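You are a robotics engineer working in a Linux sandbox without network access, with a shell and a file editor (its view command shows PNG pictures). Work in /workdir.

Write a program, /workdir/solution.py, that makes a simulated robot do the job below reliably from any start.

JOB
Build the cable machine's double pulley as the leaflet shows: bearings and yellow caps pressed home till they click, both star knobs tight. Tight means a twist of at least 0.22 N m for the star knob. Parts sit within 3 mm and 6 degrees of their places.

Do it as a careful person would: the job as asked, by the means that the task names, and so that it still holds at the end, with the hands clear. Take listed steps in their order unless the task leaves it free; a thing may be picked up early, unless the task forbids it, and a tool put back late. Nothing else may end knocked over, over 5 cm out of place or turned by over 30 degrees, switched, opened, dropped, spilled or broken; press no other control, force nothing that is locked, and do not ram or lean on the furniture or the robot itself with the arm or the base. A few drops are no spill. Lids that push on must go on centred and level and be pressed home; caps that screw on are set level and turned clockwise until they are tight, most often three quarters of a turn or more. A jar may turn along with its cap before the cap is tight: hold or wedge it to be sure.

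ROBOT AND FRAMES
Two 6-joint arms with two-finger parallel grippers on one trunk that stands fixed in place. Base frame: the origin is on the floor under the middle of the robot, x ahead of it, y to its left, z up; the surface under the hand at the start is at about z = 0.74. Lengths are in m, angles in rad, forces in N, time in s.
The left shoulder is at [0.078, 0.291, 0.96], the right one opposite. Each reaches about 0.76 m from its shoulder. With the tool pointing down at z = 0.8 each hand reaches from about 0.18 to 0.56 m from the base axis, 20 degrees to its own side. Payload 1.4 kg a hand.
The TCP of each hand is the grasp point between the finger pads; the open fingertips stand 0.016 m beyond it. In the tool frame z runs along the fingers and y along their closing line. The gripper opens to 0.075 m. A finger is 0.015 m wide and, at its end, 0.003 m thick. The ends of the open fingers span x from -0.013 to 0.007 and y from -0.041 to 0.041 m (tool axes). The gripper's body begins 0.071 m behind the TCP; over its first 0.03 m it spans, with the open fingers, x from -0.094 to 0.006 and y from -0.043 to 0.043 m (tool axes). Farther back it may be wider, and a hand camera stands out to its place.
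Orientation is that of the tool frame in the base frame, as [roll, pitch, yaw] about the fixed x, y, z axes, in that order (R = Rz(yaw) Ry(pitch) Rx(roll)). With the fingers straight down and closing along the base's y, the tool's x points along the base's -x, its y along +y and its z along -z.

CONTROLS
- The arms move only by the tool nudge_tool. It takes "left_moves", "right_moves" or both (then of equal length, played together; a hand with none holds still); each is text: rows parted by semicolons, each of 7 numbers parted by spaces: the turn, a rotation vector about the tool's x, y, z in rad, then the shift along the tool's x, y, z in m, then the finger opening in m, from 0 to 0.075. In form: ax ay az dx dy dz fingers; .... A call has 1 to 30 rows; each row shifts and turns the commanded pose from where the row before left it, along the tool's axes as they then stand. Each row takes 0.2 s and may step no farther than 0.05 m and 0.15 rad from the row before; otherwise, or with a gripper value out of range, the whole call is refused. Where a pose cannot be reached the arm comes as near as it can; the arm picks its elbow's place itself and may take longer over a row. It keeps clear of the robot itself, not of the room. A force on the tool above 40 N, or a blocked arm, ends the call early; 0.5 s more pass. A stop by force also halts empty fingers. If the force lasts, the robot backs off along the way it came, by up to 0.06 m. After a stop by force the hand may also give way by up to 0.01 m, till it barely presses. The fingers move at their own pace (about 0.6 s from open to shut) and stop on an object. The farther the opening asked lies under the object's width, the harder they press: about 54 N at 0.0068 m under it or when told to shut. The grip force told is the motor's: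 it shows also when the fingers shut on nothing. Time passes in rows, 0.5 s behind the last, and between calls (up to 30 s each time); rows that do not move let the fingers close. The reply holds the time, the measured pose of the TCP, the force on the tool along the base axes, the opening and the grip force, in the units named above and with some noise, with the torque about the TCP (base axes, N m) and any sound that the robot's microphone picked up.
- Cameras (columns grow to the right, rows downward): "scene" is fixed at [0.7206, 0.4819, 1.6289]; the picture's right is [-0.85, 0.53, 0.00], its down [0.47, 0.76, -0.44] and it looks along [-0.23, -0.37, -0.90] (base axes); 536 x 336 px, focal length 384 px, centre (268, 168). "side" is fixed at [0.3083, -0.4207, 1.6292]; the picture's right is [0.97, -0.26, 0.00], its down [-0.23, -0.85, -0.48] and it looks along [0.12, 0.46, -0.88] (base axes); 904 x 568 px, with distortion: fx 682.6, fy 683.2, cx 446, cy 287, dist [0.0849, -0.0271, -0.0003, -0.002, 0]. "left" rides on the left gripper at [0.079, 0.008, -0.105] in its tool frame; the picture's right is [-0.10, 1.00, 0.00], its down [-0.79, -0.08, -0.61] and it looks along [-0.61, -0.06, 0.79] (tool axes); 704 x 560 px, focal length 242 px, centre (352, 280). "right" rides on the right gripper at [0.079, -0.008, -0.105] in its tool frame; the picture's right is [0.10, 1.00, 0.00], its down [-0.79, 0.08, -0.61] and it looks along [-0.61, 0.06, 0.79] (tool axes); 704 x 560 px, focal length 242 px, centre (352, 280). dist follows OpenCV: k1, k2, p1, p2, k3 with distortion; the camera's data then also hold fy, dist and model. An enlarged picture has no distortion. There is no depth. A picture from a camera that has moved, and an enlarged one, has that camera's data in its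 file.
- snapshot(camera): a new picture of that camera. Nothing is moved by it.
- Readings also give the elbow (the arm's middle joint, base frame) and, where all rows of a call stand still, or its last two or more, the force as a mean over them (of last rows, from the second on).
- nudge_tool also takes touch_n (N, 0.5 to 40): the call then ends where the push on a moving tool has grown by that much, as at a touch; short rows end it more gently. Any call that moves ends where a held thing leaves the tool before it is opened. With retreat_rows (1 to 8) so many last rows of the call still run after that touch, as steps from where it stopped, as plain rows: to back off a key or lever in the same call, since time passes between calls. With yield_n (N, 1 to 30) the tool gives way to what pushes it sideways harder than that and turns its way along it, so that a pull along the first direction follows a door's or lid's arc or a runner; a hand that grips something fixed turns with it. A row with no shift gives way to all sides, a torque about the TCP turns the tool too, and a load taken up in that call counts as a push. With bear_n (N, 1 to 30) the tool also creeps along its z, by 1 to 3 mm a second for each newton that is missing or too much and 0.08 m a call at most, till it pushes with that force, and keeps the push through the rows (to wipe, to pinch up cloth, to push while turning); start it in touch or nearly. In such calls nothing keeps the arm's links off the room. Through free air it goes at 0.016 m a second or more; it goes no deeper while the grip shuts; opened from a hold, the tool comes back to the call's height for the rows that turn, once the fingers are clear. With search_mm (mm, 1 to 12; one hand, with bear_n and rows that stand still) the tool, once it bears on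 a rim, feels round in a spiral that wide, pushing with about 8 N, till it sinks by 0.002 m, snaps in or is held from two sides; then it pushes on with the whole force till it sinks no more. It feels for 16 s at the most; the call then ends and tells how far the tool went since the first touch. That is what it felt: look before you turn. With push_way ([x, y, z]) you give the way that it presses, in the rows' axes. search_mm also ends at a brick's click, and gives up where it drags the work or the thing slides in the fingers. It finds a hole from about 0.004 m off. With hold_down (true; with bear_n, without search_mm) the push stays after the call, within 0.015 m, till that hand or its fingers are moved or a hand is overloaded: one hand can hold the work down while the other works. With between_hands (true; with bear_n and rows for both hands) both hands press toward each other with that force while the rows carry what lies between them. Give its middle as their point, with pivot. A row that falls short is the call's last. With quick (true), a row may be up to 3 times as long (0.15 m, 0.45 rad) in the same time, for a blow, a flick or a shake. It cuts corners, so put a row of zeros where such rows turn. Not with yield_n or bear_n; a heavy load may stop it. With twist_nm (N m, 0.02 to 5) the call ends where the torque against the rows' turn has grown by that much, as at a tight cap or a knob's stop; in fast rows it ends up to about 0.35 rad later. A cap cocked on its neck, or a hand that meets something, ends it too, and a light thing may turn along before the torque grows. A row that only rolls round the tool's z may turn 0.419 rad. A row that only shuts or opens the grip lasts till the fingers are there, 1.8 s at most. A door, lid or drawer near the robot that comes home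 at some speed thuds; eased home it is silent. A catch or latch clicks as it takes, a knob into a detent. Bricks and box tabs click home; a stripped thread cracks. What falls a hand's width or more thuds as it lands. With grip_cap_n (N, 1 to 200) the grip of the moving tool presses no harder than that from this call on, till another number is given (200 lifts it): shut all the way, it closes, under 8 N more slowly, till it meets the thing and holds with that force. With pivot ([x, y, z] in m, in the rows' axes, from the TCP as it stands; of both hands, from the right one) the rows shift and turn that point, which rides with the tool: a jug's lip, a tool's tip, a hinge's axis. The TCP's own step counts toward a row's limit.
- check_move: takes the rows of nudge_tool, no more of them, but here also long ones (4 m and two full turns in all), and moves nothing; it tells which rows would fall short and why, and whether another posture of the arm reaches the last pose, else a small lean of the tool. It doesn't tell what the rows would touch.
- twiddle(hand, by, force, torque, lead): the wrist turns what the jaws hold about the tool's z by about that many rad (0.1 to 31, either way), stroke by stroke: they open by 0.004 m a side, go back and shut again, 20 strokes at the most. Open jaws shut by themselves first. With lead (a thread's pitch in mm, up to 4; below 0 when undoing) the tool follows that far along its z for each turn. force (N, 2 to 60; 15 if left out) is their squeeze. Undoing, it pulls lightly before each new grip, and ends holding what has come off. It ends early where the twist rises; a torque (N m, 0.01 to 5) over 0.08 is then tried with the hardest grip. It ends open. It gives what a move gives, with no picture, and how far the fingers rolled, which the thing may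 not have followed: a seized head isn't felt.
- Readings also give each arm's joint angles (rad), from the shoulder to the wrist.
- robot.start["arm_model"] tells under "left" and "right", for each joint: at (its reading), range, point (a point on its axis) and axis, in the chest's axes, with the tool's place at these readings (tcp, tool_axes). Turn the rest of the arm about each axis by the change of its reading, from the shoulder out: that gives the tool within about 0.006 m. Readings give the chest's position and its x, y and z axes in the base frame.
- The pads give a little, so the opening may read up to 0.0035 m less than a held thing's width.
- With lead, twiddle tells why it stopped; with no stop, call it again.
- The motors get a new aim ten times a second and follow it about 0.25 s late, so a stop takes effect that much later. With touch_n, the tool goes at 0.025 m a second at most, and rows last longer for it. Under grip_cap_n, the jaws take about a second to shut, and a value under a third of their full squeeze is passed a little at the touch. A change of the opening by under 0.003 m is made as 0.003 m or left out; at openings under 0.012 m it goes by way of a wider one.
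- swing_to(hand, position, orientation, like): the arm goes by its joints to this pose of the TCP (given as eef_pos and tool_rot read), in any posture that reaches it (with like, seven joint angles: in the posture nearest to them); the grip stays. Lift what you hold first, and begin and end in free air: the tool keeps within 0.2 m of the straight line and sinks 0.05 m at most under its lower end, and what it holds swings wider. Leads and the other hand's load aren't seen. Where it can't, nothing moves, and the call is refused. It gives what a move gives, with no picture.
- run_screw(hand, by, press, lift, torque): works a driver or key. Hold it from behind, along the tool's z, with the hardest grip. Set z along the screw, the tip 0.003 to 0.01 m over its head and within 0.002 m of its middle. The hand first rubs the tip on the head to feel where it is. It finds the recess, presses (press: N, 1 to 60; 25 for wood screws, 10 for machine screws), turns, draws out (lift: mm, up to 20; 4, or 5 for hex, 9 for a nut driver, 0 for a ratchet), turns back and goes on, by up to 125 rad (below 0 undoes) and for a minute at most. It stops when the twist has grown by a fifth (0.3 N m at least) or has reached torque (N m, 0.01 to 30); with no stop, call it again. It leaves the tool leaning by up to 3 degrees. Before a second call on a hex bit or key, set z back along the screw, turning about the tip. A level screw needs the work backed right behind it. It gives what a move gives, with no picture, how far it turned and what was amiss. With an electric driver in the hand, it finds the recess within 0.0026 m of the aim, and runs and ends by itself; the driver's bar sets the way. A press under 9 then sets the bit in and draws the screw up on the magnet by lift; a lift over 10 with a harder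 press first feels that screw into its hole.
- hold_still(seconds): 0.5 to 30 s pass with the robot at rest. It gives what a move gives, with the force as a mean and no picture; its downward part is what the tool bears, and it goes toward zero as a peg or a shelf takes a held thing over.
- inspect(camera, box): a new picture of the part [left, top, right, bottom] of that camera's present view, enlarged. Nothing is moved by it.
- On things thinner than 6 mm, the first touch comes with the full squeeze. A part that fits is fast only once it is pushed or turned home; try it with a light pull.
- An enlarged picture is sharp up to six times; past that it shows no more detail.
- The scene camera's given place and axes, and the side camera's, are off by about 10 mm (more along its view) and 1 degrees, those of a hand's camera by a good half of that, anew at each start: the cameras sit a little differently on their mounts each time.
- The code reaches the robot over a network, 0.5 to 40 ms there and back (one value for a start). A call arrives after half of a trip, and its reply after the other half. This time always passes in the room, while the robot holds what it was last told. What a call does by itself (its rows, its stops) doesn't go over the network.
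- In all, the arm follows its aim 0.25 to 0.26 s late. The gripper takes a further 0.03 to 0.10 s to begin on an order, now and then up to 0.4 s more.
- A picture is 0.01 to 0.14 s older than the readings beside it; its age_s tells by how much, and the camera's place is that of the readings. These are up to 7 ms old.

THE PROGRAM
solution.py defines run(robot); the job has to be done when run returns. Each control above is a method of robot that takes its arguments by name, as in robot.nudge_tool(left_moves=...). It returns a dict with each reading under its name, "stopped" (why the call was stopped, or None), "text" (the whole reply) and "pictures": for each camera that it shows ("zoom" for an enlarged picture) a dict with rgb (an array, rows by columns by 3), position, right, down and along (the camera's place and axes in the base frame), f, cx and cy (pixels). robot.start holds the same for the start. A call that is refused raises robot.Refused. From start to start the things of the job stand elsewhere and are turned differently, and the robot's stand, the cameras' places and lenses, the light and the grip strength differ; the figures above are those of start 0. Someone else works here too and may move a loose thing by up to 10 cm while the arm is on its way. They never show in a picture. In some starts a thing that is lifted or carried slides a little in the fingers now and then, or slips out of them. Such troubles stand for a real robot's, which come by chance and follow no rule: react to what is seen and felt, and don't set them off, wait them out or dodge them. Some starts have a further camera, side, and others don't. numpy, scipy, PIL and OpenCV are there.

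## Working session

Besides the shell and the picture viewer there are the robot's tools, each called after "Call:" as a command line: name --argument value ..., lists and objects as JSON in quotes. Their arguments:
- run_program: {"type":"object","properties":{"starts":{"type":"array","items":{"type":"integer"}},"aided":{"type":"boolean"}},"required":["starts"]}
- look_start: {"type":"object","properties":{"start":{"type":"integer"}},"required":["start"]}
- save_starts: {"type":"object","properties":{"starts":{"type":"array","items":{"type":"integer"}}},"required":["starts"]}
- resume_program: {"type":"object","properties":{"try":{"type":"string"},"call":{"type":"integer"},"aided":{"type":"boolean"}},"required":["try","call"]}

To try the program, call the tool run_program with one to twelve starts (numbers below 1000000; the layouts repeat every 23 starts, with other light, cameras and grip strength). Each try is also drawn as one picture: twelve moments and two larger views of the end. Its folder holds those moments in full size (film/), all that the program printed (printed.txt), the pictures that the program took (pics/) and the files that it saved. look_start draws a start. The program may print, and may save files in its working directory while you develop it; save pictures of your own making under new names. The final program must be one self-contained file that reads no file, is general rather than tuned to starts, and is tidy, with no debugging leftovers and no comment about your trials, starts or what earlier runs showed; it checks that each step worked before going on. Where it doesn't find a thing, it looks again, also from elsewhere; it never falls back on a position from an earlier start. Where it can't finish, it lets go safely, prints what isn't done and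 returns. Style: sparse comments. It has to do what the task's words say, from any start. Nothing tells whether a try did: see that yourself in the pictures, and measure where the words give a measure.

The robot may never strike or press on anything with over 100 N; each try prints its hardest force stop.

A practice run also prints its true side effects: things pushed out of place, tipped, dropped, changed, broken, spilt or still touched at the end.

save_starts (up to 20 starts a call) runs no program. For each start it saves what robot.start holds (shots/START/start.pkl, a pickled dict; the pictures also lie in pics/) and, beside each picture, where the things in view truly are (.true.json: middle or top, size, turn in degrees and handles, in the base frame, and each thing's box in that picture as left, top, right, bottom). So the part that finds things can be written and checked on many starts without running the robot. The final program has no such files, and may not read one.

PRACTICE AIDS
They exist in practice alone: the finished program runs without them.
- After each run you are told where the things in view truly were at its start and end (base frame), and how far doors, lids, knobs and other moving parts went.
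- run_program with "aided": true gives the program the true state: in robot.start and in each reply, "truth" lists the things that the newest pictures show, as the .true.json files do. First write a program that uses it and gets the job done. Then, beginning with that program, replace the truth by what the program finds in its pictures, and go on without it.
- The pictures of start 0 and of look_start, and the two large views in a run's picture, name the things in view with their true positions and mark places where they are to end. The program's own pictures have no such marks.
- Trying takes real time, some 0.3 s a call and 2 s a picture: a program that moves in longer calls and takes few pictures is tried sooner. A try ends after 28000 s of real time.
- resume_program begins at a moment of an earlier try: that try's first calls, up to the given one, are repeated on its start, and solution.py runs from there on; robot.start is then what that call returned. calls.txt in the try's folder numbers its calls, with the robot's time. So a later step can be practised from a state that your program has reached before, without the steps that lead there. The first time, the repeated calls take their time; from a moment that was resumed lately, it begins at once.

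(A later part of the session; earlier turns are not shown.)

```bash
cd /workdir/dev; sed -n 560,806p p5_job.py
```

```text
            for y in np.arange(-0.8, 0.81, 0.025):
                for yaw in yaws if off_deck(np.array([x, y])) > 0.06 else ():
                    P = apply(on_table(x, y, yaw), outline)
                    if inland[Ground.cell(P)].min() > 0.025 and others.query(P[:, :2])[0].min() > room:
                        yield on_table(x, y, yaw)

    def carry(self, thing, grasps, places):
        """Moves a thing by one of the grasps to one of the places, given as (effort, pose), the least first; gives the arm."""
        obstacles, best, way = self.obstacles(thing), np.inf, None
        turns = (0, np.pi) if thing.kind in SLABS else np.radians(np.arange(0, 360, 20))
        for effort, T in places:
            hopeful = [(effort + cost, grasp) for cost, grasp in grasps if effort + cost + 0.6 < best]
            if not hopeful:
                break
            for (cost, grasp), yaw in product(hopeful, turns):
                total = cost + grasp.landing().cost(obstacles, T @ pose(rz(yaw)))
                if total < best:
                    best, way = total, (grasp, T @ pose(rz(yaw)))
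        if way is None:
            raise Failed(f'there is no way to move the {thing.kind.name}')
        grasp, T = way
        self.pick(grasp)
        self.put_down(grasp.arm, grasp.set_down(T))
        return grasp.arm

    def bring(self, thing, workers, away_from=None):
        """Puts a thing down where one of the workers can take it well, or else clears away the part that bars it."""
        distance = min(norm((thing.T[:3, 3] - at)[:2]) for at in SHOULDER.values())
        if distance > 0.62:
            self.look_closely(thing)
        grasps = sum((self.grasps(arm, thing, FAR_TILTS)[:6] for arm in self.arms), [])
        for other in () if grasps or away_from else self.loose:
            beside = 0 < norm((other.T - thing.T)[:2, 3]) < 0.2
            if beside and any(self.grasps(arm, thing, FAR_TILTS, ignoring=other) for arm in self.arms):
                return self.bring(other, workers, thing)
        is_cover = thing.kind is COVER
        way = self.way_out(thing) if is_cover and not thing.propped and (not grasps or distance > 0.66) else None
        if way:
            return self.draw_out(thing, *way)
        obstacles = self.obstacles(thing)

        def effort(T):
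            stretch = min(abs(norm((T[:3, 3] - SHOULDER[arm.side])[:2]) - 0.43) for arm in workers)
            return 10 * stretch + 3 * norm(T[:3, 3] - thing.T[:3, 3])

        def handy(T):
            if away_from and norm((T - away_from.T)[:2, 3]) < 0.18 + thing.kind.radius:
                return False
            return any(Grasp(arm, thing, yaw, WORK_TILTS[0]).cost(obstacles, T) < 0.8 for arm in workers
                       for yaw in ((0, np.pi) if is_cover else [bearing_from(arm.side, T[:3, 3])]))

        places = sorted(self.free_places(thing, np.radians(np.arange(0, 180, 22.5)) if is_cover else [0], 0.03), key=effort)
        return self.carry(thing, grasps, ((effort(T), T) for T in places if handy(T)))

    def way_out(self, cover):
        """The shortest free slide of the cover to where it can be gripped well, or else at all, and a hook for it."""
        others = [thing.points() for thing in self.stack() + self.loose + self.fixtures if thing is not cover]
        obstacles, tilts = np.vstack(others), np.radians([20, 30, 40, 46, 49, 51])
        grasps = [Grasp(arm, cover, k * np.pi / 2, tilt) for arm in self.arms for k in range(4) for tilt in tilts]
        hooks = [Hook(arm, cover, k * np.pi / 12, tilt) for arm in self.arms for k in range(24) for tilt in tilts]
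        hooks = [(hook.cost(obstacles) + self.whim(), hook) for hook in hooks]

        def gaps(shift):
            back = inv(shifted(cover.T, shift))
            return np.array([(np.abs(apply(back, P)[:, :2]) - [HALF_LENGTH, HALF_WIDTH]).max(1).min() for P in others])

        least = np.minimum(gaps(np.zeros(3)), 0.01) - 0.003
        for worst_grip, shift in product((1, np.inf), sorted(squares(0.24, 0.015) @ rz(heading(cover.T)).T, key=norm)):
            T = shifted(cover.T, shift)
            if (norm(shift) > 0.02 and gaps(shift).min() > 0.015 and off_deck(apply(T, COVER.points)).min() > 0.01
                    and all((gaps(s * shift) > least).all() for s in (0.25, 0.5, 0.75))
                    and any(grasp.cost(obstacles, T) + grasp.by_holes < worst_grip for grasp in grasps)):
                options = [(cost + hook.cost(obstacles, T), hook) for cost, hook in hooks if cost < np.inf]
                cost, hook = min(options, key=lambda option: option[0], default=(np.inf, None))
                if cost < np.inf:
                    return shift, hook
        return None

    def draw_out(self, cover, shift, hook):
        """Slides the cover from where it is hemmed in or barely in reach; gives the arm."""
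        log('DRAW', f1(shift))
        arm = hook.arm
        self.reach_for(hook)
        self.straddle(hook)
        arm.bear(6)
        start, way = arm.tool(), shift / norm(shift)
        for pull in (2, 4, 6, 8):
            if (arm.tool() - start)[:3, 3] @ way < norm(shift) - 0.005:
                arm.push_along(arm.straight(shifted(start, shift), 0.004), pull * way - 6 * UP)
                log('drawn', f1((arm.tool() - start)[:3, 3]), arm.wrench[3:])
        arm.relax()
        cover.T = on_table(*(arm.tool() - start + cover.T)[:2, 3], heading(cover.T))
        self.lift(arm)
        return arm

    def set_aside(self, arm):
        """Puts the load down on a free place nearby."""
        self.lift(arm)
        held, obstacles = arm.tool() @ arm.in_hand, self.obstacles(arm.load)
        places = self.free_places(arm.load, heading(held) + np.radians([0, -30, 30, -60, 60]), 0.03)
        for T in map(arm.load.tipped, sorted(places, key=lambda T: norm(change(T, held) * [0, 0, 0.1, 1, 1, 0]))):
            goal = T @ inv(arm.in_hand)
            reached = all(arm.solve(shifted(goal, h * UP), 0.1) is not None for h in (0, 0.1))
            if reached and clearance(goal, arm.width + 0.012, obstacles) > 0.012:
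                return self.put_down(arm, T)
        raise Failed(f'there is no place for the {arm.load.kind.name}')

    def free_hands(self):
        """Lets go of whatever is held, safely, and lifts the hands clear."""
        for arm in self.arms:
            if arm.load and not arm.holds():
                arm.load, arm.weight = None, 0.0
            if arm.load and self.fresh:
                self.let_go(arm)
            elif arm.load:
                self.set_aside(arm)
            self.lift(arm)

    # ------------------------------------------------------------ the work place

    @staticmethod
    def serves(arm, T):
        """Whether an arm can work on all posts of the plate at T."""
        def fits(x, yaw, height):
            tool = gripping(apply(T, [x, 0, height]), heading(T) + yaw, WORK_TILTS[0])
            return arm.solve(tool, 0.15) is not None and deck_room(tool) > 0.008
        return any(all(fits(x, yaw, height) for x in POSTS[::2] for height in (0.1, 0.005)) for yaw in (0, np.pi))

    def set_up(self):
        """Stands the axle plate where the arms can best work on it."""
        if self.mounted or self.threading or all(self.serves(arm, self.plate.T) for arm in self.arms):
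            return
        reach = {arm: [norm((thing.T[:3, 3] - SHOULDER[arm.side])[:2]) < 0.56 for thing in self.loose] for arm in self.arms}

        def effort(T):
            workers = [arm for arm in self.arms if norm((T[:3, 3] - SHOULDER[arm.side])[:2]) < 0.53 and self.serves(arm, T)]
            if not workers:
                return np.inf
            far = np.sum(~np.any([reach[arm] for arm in workers], axis=0))
            stretch = max(abs(norm((T[:3, 3] - SHOULDER[arm.side])[:2]) - 0.38) for arm in workers)
            return far + 10 * stretch + 2 * norm(T[:3, 3] - self.plate.T[:3, 3]) + 20 * max(0.0, 0.13 - off_deck(T[:3, 3]))

        places = [(effort(T), T) for T in self.free_places(self.plate, np.radians(np.arange(0, 180, 15)), 0.022)]
        log('stations', len(places), sorted(round(e, 2) for e, _ in places)[:5], 'now', effort(self.plate.T))
        places = sorted((place for place in places if place[0] < effort(self.plate.T) - 1), key=lambda place: place[0])
        if places:
            grasps = sum((self.grasps(arm, self.plate, FAR_TILTS)[:12] for arm in self.arms), [])
            self.plate_under_way = True
            self.see_plate(self.carry(self.plate, grasps, places), doubt=0.02)
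            self.plate_under_way = False

    def find_fallen(self, view):
        """The axle plate, however it lies, or None; parts that it has pushed aside are added to the known ones."""
        ground, known = Ground(view), [thing for thing in self.loose if thing.kind is COVER] + self.fixtures
        rolls = np.unique(np.outer((-1, 1), (0, 0.2, 0.4, 1.65, 1.97, 2.12, 2.3)))
        matches = ground.slabs(fallen_shape, 0, PLATE_TOP, known, rolls=rolls)
        if not matches:
            return None
        fallen = Thing(FALLEN, max(matches, key=Match.merit).T)
        fallen.T[:3, 3] = view.along_ray(fallen.T[:3, 3], fallen.T[2, 3] - fallen.points()[:, 2].min())
        self.loose.append(fallen)
        self.loose += ground.small_things({kind: kind.count for kind in Ground.LOOKS}, self.loose + self.fixtures, 0.6)
        with suppress(Unseen):
            self.look_closely(fallen)
            return fallen
        self.loose.remove(fallen)
        return None

    def right_plate(self):
        """Lays the axle plate flat again where it has slipped and come to lean on something or to lie on its side."""
        self.plate, self.loose = None, [thing for thing in self.loose if thing.kind is not FALLEN]
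        fallen = self.find_fallen(self.scene_view()) or next(filter(None, map(self.find_fallen, self.hand_views())), None)
        if fallen and apply(fallen.T, sheet(0))[:, 2].max() > TABLE + 0.007:
            grasps = sum((self.grasps(arm, fallen, FAR_TILTS)[:12] for arm in self.usable_arms()), [])
            places = [(5 * norm((T - fallen.T)[:2, 3]), T) for T in self.free_places(fallen, np.radians(np.arange(0, 180, 30)), 0.03)]
            self.carry(fallen, grasps, sorted(places, key=lambda place: place[0]))

    # ------------------------------------------------------------ mounting

    def post_yaw(self, arm, kind, x, seat, tilt):
        """The best heading of the hand at a post, from the plate's long axis, as (cost, yaw)."""
        heights = seat + kind.grip_height, AXLE_TOP + kind.grip_height + 0.02
        openings = kind.width, min(OPEN, kind.width + 0.012)
        obstacles, options = self.obstacles(), [(np.inf, 0)]
        local = apply(inv(self.plate.T), obstacles) - [x, 0, 0]
        beside = norm(local[:, :2]) > (kind.radius + 0.001 if self.fresh else 0.006)
        obstacles = obstacles[beside & (local[:, 2] > heights[0] + (0.01 if kind is BEARING else 0.002))]
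        for swing in (0,) if kind is COVER else np.radians([0, -8, 8, -16, 16, -25, 25, -40, 40, -55, 55, -70, 70, 90]):
            for yaw in (swing, swing + np.pi):
                poses = [gripping(apply(self.plate.T, [x, 0, h]), heading(self.plate.T) + yaw, tilt) for h in heights]
                joints = [arm.solve(T, 0.08) for T in poses]
                if all(q is not None for q in joints):
                    room = min(clearance(T, opening, obstacles) for T in poses for opening in openings)
                    if room > 0.002:
                        cost = 0.3 * abs(joints[0][5]) + 0.5 * abs(swing) + (abs(swing) > 0.5) + 100 * max(0.0, 0.012 - room)
                        options.append((cost + 0.7 * strain(joints[1]) + 0.5 * self.whim(), yaw))
        return min(options)

    def fetch(self, kind, x, seat):
        """Picks up a part of this kind with an arm that can mount it."""
        for _ in range(6):
            at_post = {(arm, tilt): self.post_yaw(arm, kind, x, seat, tilt)[0] for arm in self.arms for tilt in WORK_TILTS}
            workers = [arm for arm in self.arms if at_post[arm, WORK_TILTS[0]] < np.inf]
            things = [thing for thing in self.loose if thing.kind is kind]
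            if not workers or not things:
                break
            options = [(cost + at_post[arm, grasp.tilt] + 0.1 * self.parked(arm), grasp) for arm in workers
                       for thing in things for cost, grasp in self.grasps(arm, thing, WORK_TILTS, True)]
            cost, grasp = min(options, key=lambda option: option[0], default=(np.inf, None))
            with suppress(Displaced):
                if cost < np.inf:
                    self.pick(grasp)
                    return grasp.arm
                self.bring(min(things, key=lambda thing: norm(thing.T[:3, 3] - self.plate.T[:3, 3])), workers)
        raise Failed(f'no {kind.name} can be fetched')

    def over_post(self, arm, place, yaw):
        """The tool pose that holds the load upright with its underside at a place on the plate."""
        R = facing(heading(self.plate.T) + yaw, np.arcsin(-arm.in_hand[0, 2]))
        R = turn(np.cross(R @ arm.in_hand[:3, 2], self.plate.T[:3, 2])) @ R
        if arm.load.kind is COVER:
            R = rz(wrap(heading(self.plate.T) - heading(R @ arm.in_hand[:3, :3]), np.pi)) @ R
        return pose(R, apply(self.plate.T, place) - R @ arm.in_hand[:3, 3])

    def base(self, arm):
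        """The load's underside in the plate's axes."""
        return apply(inv(self.plate.T) @ arm.tool(), arm.in_hand[:3, 3])

    def way_in(self, arm, top, yaw):
        """The cover hides the posts, so it comes in from beside them: from the open table if the arm has room there."""
        def room(aside):
            T = self.over_post(arm, top + aside + 0.025 * UP, yaw)
            q = arm.solve(T, 0.02)
            spare = -1 if q is None else min(deck_room(shifted(T, -0.02 * UP)), 0.04 * (q[2] - 0.5), 0.026)
            return spare, off_deck(T[:3, 3])

        return max(np.array([[0, 0.055, 0], [0, -0.055, 0]]), key=room)

    def align(self, arm, top, offset, yaw, aside):
        """Poises the load just over the top of a post."""
        is_cover, gap, point = arm.load.kind is COVER, 2.5 * MM, arm.in_hand[:3, 3]
        if is_cover:
            arm.follow(arm.straight(self.over_post(arm, top + aside + 0.012 * UP, yaw), 0.01))
            arm.follow(arm.straight(self.over_post(arm, top + 0.8 * aside + 0.008 * UP, yaw), 0.005))
            self.see_plate(arm, None, 1.4)
            arm.follow(arm.straight(self.over_post(arm, top + 0.007 * UP, yaw), 0.01))
        arm.follow(arm.straight(arm.tool(arm.poised(self.over_post(arm, top + offset, yaw), gap + 0.001)), 0.008))
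```

```bash
cd /workdir/dev; cat p3_arm.py; sed -n 1,110p p1_core.py
```

```text
# ---------------------------------------------------------------- calibration

class Calibration:
    """Kalman filter over each arm's joint offsets, sag, camera mount and shift, and the axle plate's place."""
    MEAN = np.r_[0, -8, 0, 0, 0, 0, 0.7, 2.2, 2.4, 4, [0] * 9] * 1e-3
    PRIOR = np.r_[9, 14, 14, 55, 35, 45, 0.8, 1.3, 1.6, 2.5, [7] * 3, 3.8, 3.8, 7, [1.3] * 3] * 1e-3
    PLAY = np.array([2.5, 1.5, 1.5, 2.0, 3.0, 3.5]) * 1e-3
    # With the hand straight ahead at mid reach, the offsets turn the tool but hardly shift it.
    MID_REACH = np.array([0, 0.42, 1.85, 0.87, np.pi / 2, 0])

    def __init__(self):
        self.x = np.r_[self.MEAN, self.MEAN, 0, 0, 0]
        self.P = np.diag(np.r_[self.PRIOR, self.PRIOR, 1, 1, 1] ** 2)
        self.shifts = {side: self.shift(side, self.x) for side in SIGN}

    def of(self, side, x):
        return (self.x if x is None else x)[:-3].reshape(2, -1)[list(SIGN).index(side)]

    def link_error(self, side, q, x=None):
        x, load = self.of(side, x), gravity_load(side, q)
        return x[:6] + np.r_[0, x[6:10] * [load[1], load[2], np.tanh(load[3] / 0.2), np.tanh(load[4] / 0.1)], 0]

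    def shift(self, side, x=None):
        if x is None:
            return self.shifts[side]
        q = self.MID_REACH
        return (fk(side, q) - fk(side, q + self.link_error(side, q, x)))[:3, 3] + self.of(side, x)[16:]

    def tool(self, side, q, x=None):
        return shifted(fk(side, q + self.link_error(side, q, x)), self.shift(side, x))

    def mount(self, side, x=None):
        return nominal_mount(side) @ changed(pose(), self.of(side, x)[10:16])

    def camera(self, side, q, x=None):
        return self.tool(side, q, x) @ self.mount(side, x)

    def plate(self):
        return on_table(*self.x[-3:])

    def plate_moved(self, T, shift, angle):
        self.x[-3:] = T[0, 3], T[1, 3], heading(T)
        self.P[-3:, -3:] += np.diag([shift, shift, angle]) ** 2

    def update(self, residual, noise):
        x = self.x.copy()
        for _ in range(3):
            r = residual(x)
            H = np.array([residual(x + 1e-5 * e) - r for e in np.eye(len(x))]).T / 1e-5
            gain = self.P @ H.T @ np.linalg.inv(H @ self.P @ H.T + noise)
            x = self.x - gain @ (r + H @ (self.x - x))
        keep = np.eye(len(x)) - gain @ H
        self.x, self.P = x, keep @ self.P @ keep.T + gain @ noise @ gain.T
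        self.shifts = {side: self.shift(side, x) for side in SIGN}

    def see_fingers(self, side, view, match):
        seen = inv(view.T) @ match.T
        self.update(lambda x: change(view.T @ inv(self.mount(side, x)), view.T @ seen),
                    np.linalg.inv(match.information + np.eye(6)) + np.diag([4e-3] * 3 + [1e-4] * 3) ** 2)

    def see_plate(self, side, q, view, match):
        seen = inv(view.T) @ match.T
        J = jacobian(side, q, apply(inv(self.tool(side, q)), match.T[:3, 3])) * self.PLAY
        self.update(lambda x: change(self.camera(side, q, x) @ seen, on_table(*x[-3:])),
                    np.linalg.inv(match.information + np.eye(6)) + J @ J.T + np.diag([1e-3] * 3 + [3e-4] * 3) ** 2)


# ---------------------------------------------------------------- arms

STIFFNESS = np.array([80.0, 80.0, 80.0, 10.0, 10.0, 10.0])
FRICTION_BAND = np.array([9, 27, 17, 22, 19, 14]) * 1e-3
BREAKAWAY = np.array([12, 32, 23, 25, 19, 15]) * 1e-3
SHOULDER_ONLY = np.eye(6)[1]
OPEN = 0.075


class Stopped(Failed):
    """A move ended early."""


class Arm:
    """One arm, driven by its joints so that their friction can be allowed for."""

    def __init__(self, robot, side, calibration):
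        self.robot, self.side, self.calibration = robot, side, calibration
        self.band = {1: FRICTION_BAND.copy(), -1: FRICTION_BAND.copy()}
        self.breakaway = {1: BREAKAWAY.copy(), -1: BREAKAWAY.copy()}
        self.clicks, self.calibrated, self.aim_known, self.torques = 0, False, False, []
        self.read(robot.start)
        self.aim, self.opening = self.q.copy(), OPEN
        self.load, self.in_hand, self.held_width, self.weight = None, None, None, 0.0

    def read(self, reply):
        q = np.delete(np.array(reply[self.side + '_joint angles'], float), 2)
        told = pose(Rotation.from_euler('xyz', reply[self.side + '_tool_rot']).as_matrix(), reply[self.side + '_eef_pos'])
        weight = 1 / np.array([7e-4] * 3 + [1e-4] * 3)
        J = jacobian(self.side, q) * weight[:, None]
        self.q = q + np.linalg.solve(J.T @ J + np.eye(6) / 6e-4 ** 2, J.T @ (weight * change(told, fk(self.side, q))))
        self.width = reply[self.side + '_gripper_width']
        self.grip = reply[self.side + '_grasp_force']
        self.wrench = np.r_[reply[self.side + '_ft_torque'], reply[self.side + '_wrist_force']]
        self.text = reply['text']
        self.clicks += any('snap' in line or 'click' in line for line in self.text.split('\n') if line.startswith('heard'))

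    def tool(self, q=None):
        return self.calibration.tool(self.side, self.q if q is None else q)

    def holds(self):
        return abs(self.width - self.held_width) < 0.003

    def solve(self, T, margin=0.0):
        """Joint readings that truly put the tool at T, or None."""
        true = ik(self.side, shifted(T, -self.calibration.shift(self.side)))
        if true is None:
            return None
        q = true - self.calibration.link_error(self.side, true)
        return q if (q > Q_LOW + margin).all() and (q < Q_HIGH - margin).all() else None

    def need(self, T):
        q = self.solve(T)
        if q is None:
            raise Failed(f'the {self.side} arm does not reach')
        return q

    def effort(self, q, force):
        """How far the aim must lie beyond q for the fingertips to exert a force."""
        return jacobian(self.side, q, TIP)[3:].T @ force / STIFFNESS

    def drag(self, q):
        """Each joint's friction at q against that at mid reach: the shoulder's grows with its load."""
        return 1 + SHOULDER_ONLY * 0.08 * (abs(gravity_load(self.side, q)[1]) + 0.4 * self.weight - 7.5)

    def rest(self, q, way=0):
        """The aim in the middle of the friction band round q, or at its edge for joints that move."""
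        lead = (self.band[1] - self.band[-1]) / 2 + way * (self.band[1] + self.band[-1]) / 2
        return q + lead * self.drag(q) + self.effort(q, self.weight * UP)

    def swing(self, q):
        """Moves by an absolute command, after which the aim is known for sure."""
        T = fk(self.side, q)
        self.read(self.robot.swing_to(hand=self.side, position=T[:3, 3].tolist(), like=np.insert(q, 2, 0).tolist(),
                                      orientation=Rotation.from_matrix(T[:3, :3]).as_euler('xyz').tolist()))
        self.aim, self.aim_known = q.copy(), True

    def play(self, aims, openings=None, **options):
        """Sends joint aims, one a row."""
        rows, before = [], fk(self.side, self.aim)
        for i, aim in enumerate(aims):
            aim = np.clip(aim, Q_LOW - 0.055, Q_HIGH + 0.055)
            T = fk(self.side, aim)
            d = change(T, before)
            parts = int(max(1, np.ceil(norm(d[:3]) / 0.145), np.ceil(norm(d[3:]) / 0.048)))
            opening = self.opening if openings is None else openings[i]
            for _ in range(parts):
                R = before[:3, :3].T
                rows.append((np.r_[R @ d[:3] / parts, R @ d[3:] / parts, np.clip(opening, 0, OPEN)], aim))
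                before = changed(before, d / parts)
        for i in range(0, len(rows), 30):
            batch = rows[i:i + 30]
            moves = '; '.join(' '.join(f'{v:.7f}' for v in row) for row, _ in batch)
            reply = self.robot.nudge_tool(**{self.side + '_moves': moves}, **options)
            self.read(reply)
            self.aim, self.opening = batch[-1][1], batch[-1][0][6]
            if reply['stopped'] or 'out of reach' in reply['text']:
                self.aim, self.aim_known = self.q.copy(), False
                raise Stopped(reply['stopped'] or f'the {self.side} arm does not reach')

    def leading(self, path):
        """Aims for a list of joint readings that lead each joint by its friction, and each joint's last way."""
        way, turning_point, aims = np.zeros(6), self.q, []
        for q in path:
            moving = np.abs(q - turning_point) > 0.002
            way = np.where(moving, np.sign(q - turning_point), way)
            turning_point = np.where(moving, q, turning_point)
            aims.append(self.rest(q, way))
        return aims, way

    def follow(self, path, opening=None, free=True):
        """Runs along a list of joint readings; in free air, learns the friction from where it ends."""
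        aims, way = self.leading(path)
        last_stretch = path[-1] - np.vstack([self.q, path])[-min(4, len(path) + 1)]
        aims += [aims[-1]] * 2 + [self.rest(path[-1])]
        self.play(aims, None if opening is None else [opening] * len(aims))
        if free and self.weight < 2:
            for j in np.flatnonzero(last_stretch * way > 0.012):
                band = self.band[int(way[j])]
                short = np.clip(way[j] * (path[-1][j] - self.q[j]), -0.01, 0.01)
                band[j] = np.clip(band[j] + 0.4 * short, 0.3 * FRICTION_BAND[j], 2 * FRICTION_BAND[j])

    def straight(self, T, step=0.012, since=None):
        """Joint readings along the straight line to T."""
        since = self.tool() if since is None else since
        d = change(T, since)
        n = int(max(1, np.ceil(norm(d[3:]) / step), np.ceil(norm(d[:3]) / (8 * step))))
        between = [self.solve(changed(since, d * k / n)) for k in range(1, n)]
        return [q for q in between if q is not None] + [self.need(T)]

    def pulse(self, dq):
        """Shifts joints by less than they slip: a short kick past the friction, then back to its middle."""
        before, way = self.q, np.sign(dq)
        push = np.where(way > 0, self.breakaway[1], self.breakaway[-1]) * self.drag(before) + 1.3 * np.abs(dq)
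        kick = np.where(way == 0, self.rest(before), before + way * push + self.effort(before, self.weight * UP))
        self.play([kick, kick, self.rest(before + dq)])
        moved = (self.q - before) * way
        for j in np.flatnonzero(way):
            breakaway = self.breakaway[int(way[j])]
            short = max(0.004, abs(dq[j])) if moved[j] < 0.0007 else 0.7 * (abs(dq[j]) - moved[j])
            breakaway[j] = np.clip(breakaway[j] + np.clip(short, -0.005, 0.005), 0.4 * BREAKAWAY[j], 1.8 * BREAKAWAY[j])

    def poised(self, T, gap):
        """The joint readings from which the shoulder alone lowers the tool by gap to T."""
        q = self.need(T)
        return q + SHOULDER_ONLY * gap / jacobian(self.side, q, TIP)[5, 1]

    def miss(self, T, point, gap):
        """How far a point of the tool is from being poised over T (sideways, in height, in heading), and its Jacobian."""
        J = jacobian(self.side, self.q, point)
        skew = np.eye(6)[[3, 4, 5, 2]]
        skew[:2, 5] = -J[3:5, 1] / J[5, 1]
        return skew @ change(T @ pose(p=point), self.tool() @ pose(p=point)) + [0, 0, gap, 0], skew @ J

    def coarseness(self):
        """How much less finely than usual the arm moves as it nears full stretch."""
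        return np.clip(1 + 6 * (0.95 - self.q[2]), 1, 2.5)

    def landed(self, before):
        """Whether the elbow has given way to the shoulder since these joint readings, as when the tool rests on something."""
        rise = jacobian(self.side, self.q, TIP)[5] * (self.q - before)
        return rise[1] < 0 and (rise[2] > 0.6 * MM or self.q[2] < before[2] - 0.004) and abs(rise.sum()) < 0.6 * MM

    def trim(self, T, point, gap, sideways, upward, heading_error=1.0):
        """Poises a point of the tool over its place at T, within these tolerances; tells whether it is still in free air."""
        coarse, free = self.coarseness(), True
        gap += (coarse - 1) * upward
        far_off = np.array([6, 14, 8, 18, 18, 14]) * 1e-3 * coarse ** np.array([0, 2, 2, 2, 0, 0])
        for attempt in range(14):
            miss, J = self.miss(T, point, gap)
            astray = norm(miss[:2]) > sideways
            wrong = np.array([astray, astray, free and abs(miss[2]) > coarse * upward, abs(miss[3]) > heading_error])
            dq = self.poised(T, gap) - self.q
            if attempt < 3 and (np.abs(dq) > far_off).any():
                dq[np.abs(dq) < 0.003] = 0
            elif not wrong.any():
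                break
            else:
                wrong[:2] |= wrong[3]
                joints, dq = np.array([3, 4, 1, 5])[wrong], np.zeros(6)
                dq[joints] = np.linalg.solve(J[wrong][:, joints], miss[wrong])
                dq[:5] *= np.abs(dq[:5]) * norm(J[:3, :5].T) > 0.5 * sideways
            before = self.q
            self.pulse(dq)
            free &= not (dq[1] > 0 == dq[2] and self.landed(before))
        return free

    def dip(self, height):
        """Lowers the fingertips by the shoulder alone, which keeps them on a known arc."""
        dq = SHOULDER_ONLY * -height / jacobian(self.side, self.q, TIP)[5, 1]
        self.follow([self.q + dq * k for k in (0.35, 0.7, 1.0)], free=False)

    def feel(self, depth, sway, swivel=0.0):
        """Bears down lightly by the shoulder while the wrist circles, so that the chamfers guide the load."""
        effort = self.effort(self.q, -UP * STIFFNESS[1] * depth / jacobian(self.side, self.q, TIP)[5, 1] ** 2)
        goal = self.rest(self.q, SHOULDER_ONLY) + effort
        reach = (self.band[1] + self.band[-1]) / 2 + np.array([0, 0, 0, sway, 1.3 * sway, swivel])
        circle = [goal + reach * [0, 0, 0, np.cos(a), np.sin(a), np.cos(a / 2) * (swivel > 0)] for a in np.arange(16) * np.pi / 4]
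        self.play([goal] + circle + [goal, goal, self.rest(self.q) + SHOULDER_ONLY * effort])

    def bear(self, force):
        """Presses the fingertips, already in touch, straight down."""
        effort = self.effort(self.q, -force * UP)
        goal = self.rest(self.q, np.clip(effort / 0.015, -1, 1)) + effort
        self.play(list(np.linspace(self.aim, goal, 7)[1:]) + [goal] * 2)

    def push_along(self, path, force):
        """Runs along a list of joint readings while the fingertips exert a force."""
        aims = [aim + self.effort(q, force) for aim, q in zip(self.leading(path)[0], path)]
        self.play(aims + [aims[-1]] * 2)

    def relax(self):
        self.play(list(np.linspace(self.aim, self.rest(self.q), 2 + int(np.abs(self.aim - self.q).max() / 0.04))[1:]))

    def set_opening(self, opening):
        steps = list(np.linspace(self.opening, opening, 2 + int(abs(opening - self.opening) / 0.005))[1:]) + [opening] * 2
        self.play([self.aim] * len(steps), steps)

    def look(self, at=None, zoom=1.0):
        """A picture from the hand camera, enlarged round a point."""
        view = photograph(self.robot, self.side, self.calibration.camera(self.side, self.q), at, zoom)
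        view.hand = self.tool(), self.width
        return view
"""Builds the cable machine's double pulley with two soft arms and their hand cameras."""
from collections import Counter
from contextlib import suppress
from itertools import product

import cv2
import numpy as np
from scipy.spatial import cKDTree
from scipy.spatial.transform import Rotation

MM = 0.001
TABLE = 0.74
UP = np.array([0.0, 0.0, 1.0])


class Failed(Exception):
    """A step did not work."""


class Unseen(Failed):
    """A thing is not where it is looked for."""


class Lost(Failed):
    """A thing is not found from anywhere."""


class Displaced(Failed):
    """A thing is found so far from where it was that the grip has to be chosen anew."""


# ---------------------------------------------------------------- geometry

def rx(a):
    c, s = np.cos(a), np.sin(a)
    return np.array([[1, 0, 0], [0, c, -s], [0, s, c]])


def ry(a):
    c, s = np.cos(a), np.sin(a)
    return np.array([[c, 0, s], [0, 1, 0], [-s, 0, c]])


def rz(a):
    c, s = np.cos(a), np.sin(a)
    return np.array([[c, -s, 0], [s, c, 0], [0, 0, 1]])


def turn(w):
    return Rotation.from_rotvec(w).as_matrix()


def rotvec(R):
    return Rotation.from_matrix(R).as_rotvec()


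def pose(R=np.eye(3), p=(0, 0, 0)):
    T = np.eye(4)
    T[:3, :3], T[:3, 3] = R, p
    return T


def inv(T):
    return pose(T[:3, :3].T, -T[:3, :3].T @ T[:3, 3])


def apply(T, points):
    return np.asarray(points) @ T[:3, :3].T + T[:3, 3]


def shifted(T, by):
    return pose(T[:3, :3], T[:3, 3] + by)


def changed(T, d):
    """T turned about its own origin by d[:3] and shifted by d[3:]."""
    return pose(turn(d[:3]) @ T[:3, :3], T[:3, 3] + d[3:])


def change(T, since):
    return np.r_[rotvec(T[:3, :3] @ since[:3, :3].T), T[:3, 3] - since[:3, 3]]


def on_table(x, y, yaw=0.0, height=0.0):
    return pose(rz(yaw), (x, y, TABLE + height))


def heading(T):
    return np.arctan2(T[1, 0], T[0, 0])


def wrap(a, period=2 * np.pi):
    return (a + period / 2) % period - period / 2


def norm(v):
    return np.linalg.norm(v, axis=-1)


# ---------------------------------------------------------------- kinematics

SIGN = {'left': 1, 'right': -1}
SHOULDER = {side: np.array([0.06, 0.3 * s, 0.96]) for side, s in SIGN.items()}
DOWN = np.diag([-1.0, 1.0, -1.0])
Q_LOW = np.array([-2.2, -1.2, 0.42, -1.47, 0.2, -1.99])
Q_HIGH = np.array([2.2, 1.95, 2.9, 1.47, 2.94, 1.99])


def chain(side, q):
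    """The tool's pose, and a point and the direction of each joint axis."""
```

```bash
cd /workdir/dev; sed -n 110,200p p1_core.py; cat cp.py; cat hooks.py; cat e6.py; cat e11.py
```

```text
    """The tool's pose, and a point and the direction of each joint axis."""
    s = SIGN[side]
    A = rz(-s * q[0])
    upper = SHOULDER[side] + A @ [0.02, 0, 0]
    elbow = upper + A @ ry(q[1]) @ [0, 0, 0.264]
    fore = elbow + A @ ry(q[1] + q[2] - np.pi / 2) @ [0.245, 0, 0.06]
    B = A @ ry(q[1] + q[2] + q[3] - np.pi)
    wrist = fore + B @ [0, 0, -0.074]
    C = B @ rx(s * (q[4] - np.pi / 2))
    R = C @ rz(s * q[5]) @ DOWN
    points = np.array([SHOULDER[side], upper, elbow, fore, wrist, wrist])
    axes = np.array([-s * UP, A[:, 1], A[:, 1], A[:, 1], s * B[:, 0], s * C[:, 2]])
    return pose(R, wrist + R @ [0.044, 0, 0.1663]), points, axes


def fk(side, q):
    return chain(side, q)[0]


def jacobian(side, q, point=(0, 0, 0)):
    """Turn and shift of a point of the tool for each joint."""
    T, points, axes = chain(side, q)
    return np.c_[axes, np.cross(axes, apply(T, point) - points)].T


def ik(side, T):
    s = SIGN[side]
    W = apply(T, [-0.044, 0, -0.1663]) - SHOULDER[side]
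    azimuth = np.arctan2(W[1], W[0])
    M = rz(-azimuth) @ T[:3, :3] @ DOWN
    pitch = np.arctan2(M[0, 2], M[2, 2])
    r = np.hypot(W[0], W[1]) - 0.02 + 0.074 * np.sin(pitch)
    z = W[2] + 0.074 * np.cos(pitch)
    a, b = 0.264, np.hypot(0.245, 0.06)
    cosine = (r * r + z * z - a * a - b * b) / (2 * a * b)
    if abs(cosine) > 1:
        return None
    bend = np.arccos(cosine)
    upper = np.arctan2(r, z) - np.arctan2(b * np.sin(bend), a + b * cosine)
    elbow = bend + np.arctan2(0.06, 0.245)
    return np.array([-s * azimuth, upper, elbow, pitch - upper - elbow + np.pi,
                     np.pi / 2 - s * np.arcsin(np.clip(M[1, 2], -1, 1)), s * np.arctan2(M[1, 0], M[1, 1])])


def gravity_load(side, q):
    """Rough torque of the arm's own weight on each joint."""
    T, points, axes = chain(side, q)
    masses = ((1.2, (points[1] + points[2]) / 2, 2), (0.9, (points[2] + points[3]) / 2, 3),
              (0.45, points[3], 3), (0.8, apply(T, [-0.04, 0, -0.12]), 6))
    load = np.zeros(6)
    for mass, at, n in masses:
        lever = at - points[:n]
        load[:n] += 9.81 * mass * (axes[:n, 1] * lever[:, 0] - axes[:n, 0] * lever[:, 1])
    return load


def facing(yaw, tilt, roll=0.0):
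    """Tool axes: fingers down, their tips swung toward yaw by tilt, closing across it."""
    return rz(yaw) @ rx(roll) @ ry(-tilt) @ DOWN


def bearing_from(side, p):
    return np.arctan2(p[1] - SHOULDER[side][1], p[0] - SHOULDER[side][0])


def nominal_mount(side):
    s = SIGN[side]
    return pose(rz(0.098 * s) @ ry(-0.6587) @ rz(np.pi / 2), (0.0792, 0.0077 * s, -0.105))


# ---------------------------------------------------------------- the hand's shape

TIP = np.array([0.006, 0.0, 0.016])


def hand_distance(P, opening):
    """Lower bound of the distance from points (tool axes) to fingers and gripper body."""
    x, y, back = P[..., 0], np.abs(P[..., 1]), TIP[2] - P[..., 2]
    out = y - opening / 2
    thick = np.minimum(0.003 + np.maximum(0.16 * back, 0.42 * (back - 0.0135)), 0.024)
    finger = np.maximum.reduce([-back, back - 0.09, x - 0.0065, (-0.0045 - 0.86 * back - x) * 0.76,
                                -out, (out - thick) * 0.92])
    body = np.maximum.reduce([0.087 - back, back - 0.26, x - 0.0065, -0.094 - x, y - 0.046])
    return np.minimum(finger, body)
from lib import *
class Dummy:
    pass
def loadcp(p):
    class U(pickle.Unpickler):
        def persistent_load(s,p): return Dummy() if p[0]=='robot' else globals()[p[1]] if p[0]=='class' else KINDS.get(p[1]) or {'leaflet':LEAFLET,'blocks':BLOCKS,FALLEN.name:FALLEN}[p[1]]
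    return U(open(p,'rb')).load()[1]


# ================= development hooks
import pickle, time, sys, re, base64, traceback
np.set_printoptions(precision=4, suppress=True, linewidth=170)
LOG = []; PICS = []; CALLS = [0]; T0 = time.time()
def f1(v, k=1e3): return '[' + ' '.join('%.1f' % x for x in np.ravel(v) * k) + ']'
_out = open('out.txt', 'w')
def log(*a):
    print('%d/%d' % (CALLS[0], len(PICS)), *a, file=_out); _out.flush()
class Counting:
    def __init__(s, r): s.r = r; s.start = r.start; s.Refused = r.Refused; s.time = 0
    def __getattr__(s, k):
        def f(**kw):
            try: r = getattr(s.r, k)(**kw)
            except s.Refused as e: log('   ! REFUSED', k, str(e)[:200]); raise
            finally: CALLS[0] += 1
            s.time = r.get('time', s.time)
            if k in ('nudge_tool', 'swing_to', 'twiddle'):
                extra = [l for l in r['text'].split('\n') if not re.match(r'(time|chest|stops so far|(left|right)(_| joints allow))', l)]
                if extra: log('   !', ' | '.join(extra)[:260])
            return r
        return f
_play = Arm.play
def _logged(self, aims, openings=None, **o):
    q0, a0 = self.q.copy(), self.aim.copy()
    try: _play(self, aims, openings, **o)
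    finally:
        LOG.append(dict(side=self.side, q0=q0, a0=a0, aims=np.array(aims), q=self.q.copy(), w=self.width, g=self.opening, wrench=self.wrench, by=sys._getframe(1).f_code.co_name, call=CALLS[0], tool=self.tool()))
Arm.play = _logged
_photograph = photograph
def photograph(robot, camera, T, at=None, zoom=1.0):
    v = _photograph(robot, camera, T, at, zoom); v.no = len(PICS)
    PICS.append(dict(side=camera, f=v.f, centre=v.centre, T=v.T, fits=[], call=CALLS[0]))
    cv2.imwrite('v%03d.jpg' % v.no, v.rgb[:, :, ::-1], [1, 97])
    return v
_panorama = panorama
def panorama(robot, camera, T, n):
    v = _panorama(robot, camera, T, n); v.no = len(PICS)
    PICS.append(dict(side=camera, f=v.f, centre=v.centre, T=v.T, fits=[], call=CALLS[0], panorama=n))
    cv2.imwrite('v%03d.jpg' % v.no, v.rgb[:, :, ::-1], [1, 97])
    return v
_assembly = assembly
def assembly(mounted, hiding=()):
    s = _assembly(mounted, hiding); s.__name__ = 'assembly'; s.parts = [[(p.kind.name, p.T) for p in g] for g in (mounted, hiding)]
    return s
_fit = View.fit
_names = lambda solids: next((k.name for k in NAMES.values() if k.solids is solids), None)
def _fitted(self, shape, T, sigma, reaches, prior=None, slack=0.2 * MM):
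    m = _fit(self, shape, T, sigma, reaches, prior, slack)
    if hasattr(self, 'no'): PICS[self.no]['fits'].append(dict(shape=shape.__name__, parts=getattr(shape, 'parts', None), T0=T, T=m.T, quality=m.quality, count=m.count, sigma=sigma, reaches=reaches, screens=[(T, _names(s)) for T, s in self.screens], cam=self.T, hand=self.hand))
    return m
View.fit = _fitted
NAMES = {'axle spacer': SPACER, 'cable sheave': SHEAVE, 'ball bearing': BEARING, 'guard sleeve': SLEEVE, 'star knob': KNOB, 'post cap': CAP, 'cover plate': COVER, 'axle plate': PLATE}
class _Pickler(pickle.Pickler):
    def persistent_id(s, o):
        if isinstance(o, Kind): return ('kind', o.name)
        if isinstance(o, Counting): return ('robot', 0)
        if isinstance(o, type) and globals().get(o.__name__) is o and o.__module__ == Job.__module__: return ('class', o.__name__)
def checkpoint(job):
    log('CHECKPOINT', len(job.mounted), 'sim %.0f real %.0f cpu %.0f' % (job.robot.time, time.time() - T0, time.process_time()))
    with open('cp%04d.pkl' % CALLS[0], 'wb') as f: _Pickler(f).dump((CALLS[0], job, job.robot.start['pictures']))
    dump()
def restore(robot, paths):
    class U(pickle.Unpickler):
        def persistent_load(s, p): return robot if p[0] == 'robot' else globals()[p[1]] if p[0] == 'class' else next(k for k in [*NAMES.values(), LEAFLET, BLOCKS, FALLEN] if k.name == p[1])
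    options = [U(open(p, 'rb')).load() for p in paths]
    CALLS[0], job, pictures = min(options, key=lambda o: sum(norm(fk(a.side, a.q)[:3, 3] - robot.start[a.side + '_eef_pos']) for a in o[1].arms))
    robot.start = dict(robot.start, pictures=pictures)
    return job
def dump(): pickle.dump(dict(LOG=LOG, PICS=PICS), open('log.pkl', 'wb'))
def from_truth(job):
    T = job.robot.snapshot(camera='scene')['truth'] + job.robot.start['truth']; out = []
    for t in T:
        k = NAMES[t['name']]; c = t['centre']
        if not any(o.kind is k and norm(o.T[:2, 3] - c[:2]) < .005 for o in out):
            out.append(Thing(k, on_table(c[0], c[1], np.radians(t['yaw']) if k in (PLATE, COVER, KNOB) else 0, .014 if k is COVER else 0)))
    job.plate = [o for o in out if o.kind is PLATE][0]; job.loose = [o for o in out if o.kind is not PLATE]
RESUME=[]
STEP_SET={}
def run(robot):
  robot=Counting(robot)
  try:
    sel=STEP_SET.get(round(robot.start['left_eef_pos'][0],2))
    if sel:
        STEPS[:]=[STEPS[i] for i in sel]+[s for i,s in enumerate(STEPS) if i not in sel]
        _m=Job.mount
        def m(s,*a):
            if len(s.mounted)>=len(sel): s.finish();raise KeyError('enough')
            _m(s,*a)
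        Job.mount=m
    if RESUME:
        job=restore(robot,RESUME)
        try:
            for step in STEPS[len(job.mounted):]: checkpoint(job);job.mount(*step)
        except Failed as e: log('FAILED',e)
    else: job=Job(robot)
    work(job,robot)
    log('END',len(job.mounted),'sim %.0f real %.0f cpu %.0f' % (robot.time, time.time() - T0, time.process_time()))
  except Exception:
    log('CRASH',traceback.format_exc()[-1200:]);print('CRASH')
  finally: dump()
RESUME,UNTIL=['/workdir/runs/040_start605/cp0611.pkl'],12
def run(robot):
  start=robot.hold_still(seconds=.5)
  robot=Counting(robot);robot.start=start
  try:
    job=restore(robot,RESUME)
    _m=Job.mount
    def m(s,*a):
        if len(s.mounted)>=UNTIL: s.finish();raise KeyError('enough')
        _m(s,*a)
    Job.mount=m
    try:
        for step in STEPS[len(job.mounted):]: checkpoint(job);job.mount(*step)
    except Failed as e: log('FAILED',e)
    work(job,robot)
  except KeyError: print('harness stop')
  except Exception:
    log('CRASH',traceback.format_exc()[-1200:]);print('CRASH')
  finally: dump()
```

```bash
cd /workdir; wc -l runs/043_start697/calls.txt runs/043_start692/calls.txt; grep -n -i "heard\|click\|snap" runs/043_start697/calls.txt | grep -v snapshot | cut -c1-200 | head -20; sed -n 1,6p runs/043_start697/calls.txt | cut -c1-200; ls runs/043_start697/pics | tail -150 | tr '\n' ' '
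```

```text
 1579 runs/043_start697/calls.txt
 1601 runs/043_start692/calls.txt
 3180 total
1 0.8 s swing_to
2 4.0 s nudge_tool
3 4.7 s swing_to
4 9.1 s nudge_tool
5 9.1 s inspect
6 9.1 s inspect
422_zoom.json 422_zoom.png 443_zoom.json 443_zoom.png 445_zoom.json 445_zoom.png 452_zoom.json 452_zoom.png 454_zoom.json 454_zoom.png 455_zoom.json 455_zoom.png 457_zoom.json 457_zoom.png 464_zoom.json 464_zoom.png 475_zoom.json 475_zoom.png 478_zoom.json 478_zoom.png 480_zoom.json 480_zoom.png 492_zoom.json 492_zoom.png 494_zoom.json 494_zoom.png 495_zoom.json 495_zoom.png 497_zoom.json 497_zoom.png 508_zoom.json 508_zoom.png 514_zoom.json 514_zoom.png 515_zoom.json 515_zoom.png 518_zoom.json 518_zoom.png 521_zoom.json 521_zoom.png 524_zoom.json 524_zoom.png 527_zoom.json 527_zoom.png 529_zoom.json 529_zoom.png 535_zoom.json 535_zoom.png 538_zoom.json 538_zoom.png 539_zoom.json 539_zoom.png 541_zoom.json 541_zoom.png 547_zoom.json 547_zoom.png 555_zoom.json 555_zoom.png 566_zoom.json 566_zoom.png 571_zoom.json 571_zoom.png 573_zoom.json 573_zoom.png 590_zoom.json 590_zoom.png 592_zoom.json 592_zoom.png 602_zoom.json 602_zoom.png 604_zoom.json 604_zoom.png 605_zoom.json 605_zoom.png 607_zoom.json 607_zoom.png 619_zoom.json 619_zoom.png 626_zoom.json 626_zoom.png 629_zoom.json 629_zoom.png 631_zoom.json 631_zoom.png 633_zoom.json 633_zoom.png 646_zoom.json 646_zoom.png 664_zoom.json 664_zoom.png 666_zoom.json 666_zoom.png 674_zoom.json 674_zoom.png 677_zoom.json 677_zoom.png 678_zoom.json 678_zoom.png 681_zoom.json 681_zoom.png 698_zoom.json 698_zoom.png 701_zoom.json 701_zoom.png 703_zoom.json 703_zoom.png 710_zoom.json 710_zoom.png 712_zoom.json 712_zoom.png 713_zoom.json 713_zoom.png 715_zoom.json 715_zoom.png 731_zoom.json 731_zoom.png 735_zoom.json 735_zoom.png 752_zoom.json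 752_zoom.png 766_zoom.json 766_zoom.png 783_zoom.json 783_zoom.png 802_zoom.json 802_zoom.png 818_zoom.json 818_zoom.png 832_zoom.json 832_zoom.png 847_zoom.json 847_zoom.png 862_zoom.json 862_zoom.png 878_zoom.json 878_zoom.png 903_zoom.json 903_zoom.png 931_zoom.json 931_zoom.png 960_zoom.json 960_zoom.png 983_zoom.json 983_zoom.png 988_zoom.json 988_zoom.png 990_zoom.json 990_zoom.png 998_zoom.json 998_zoom.png 
```

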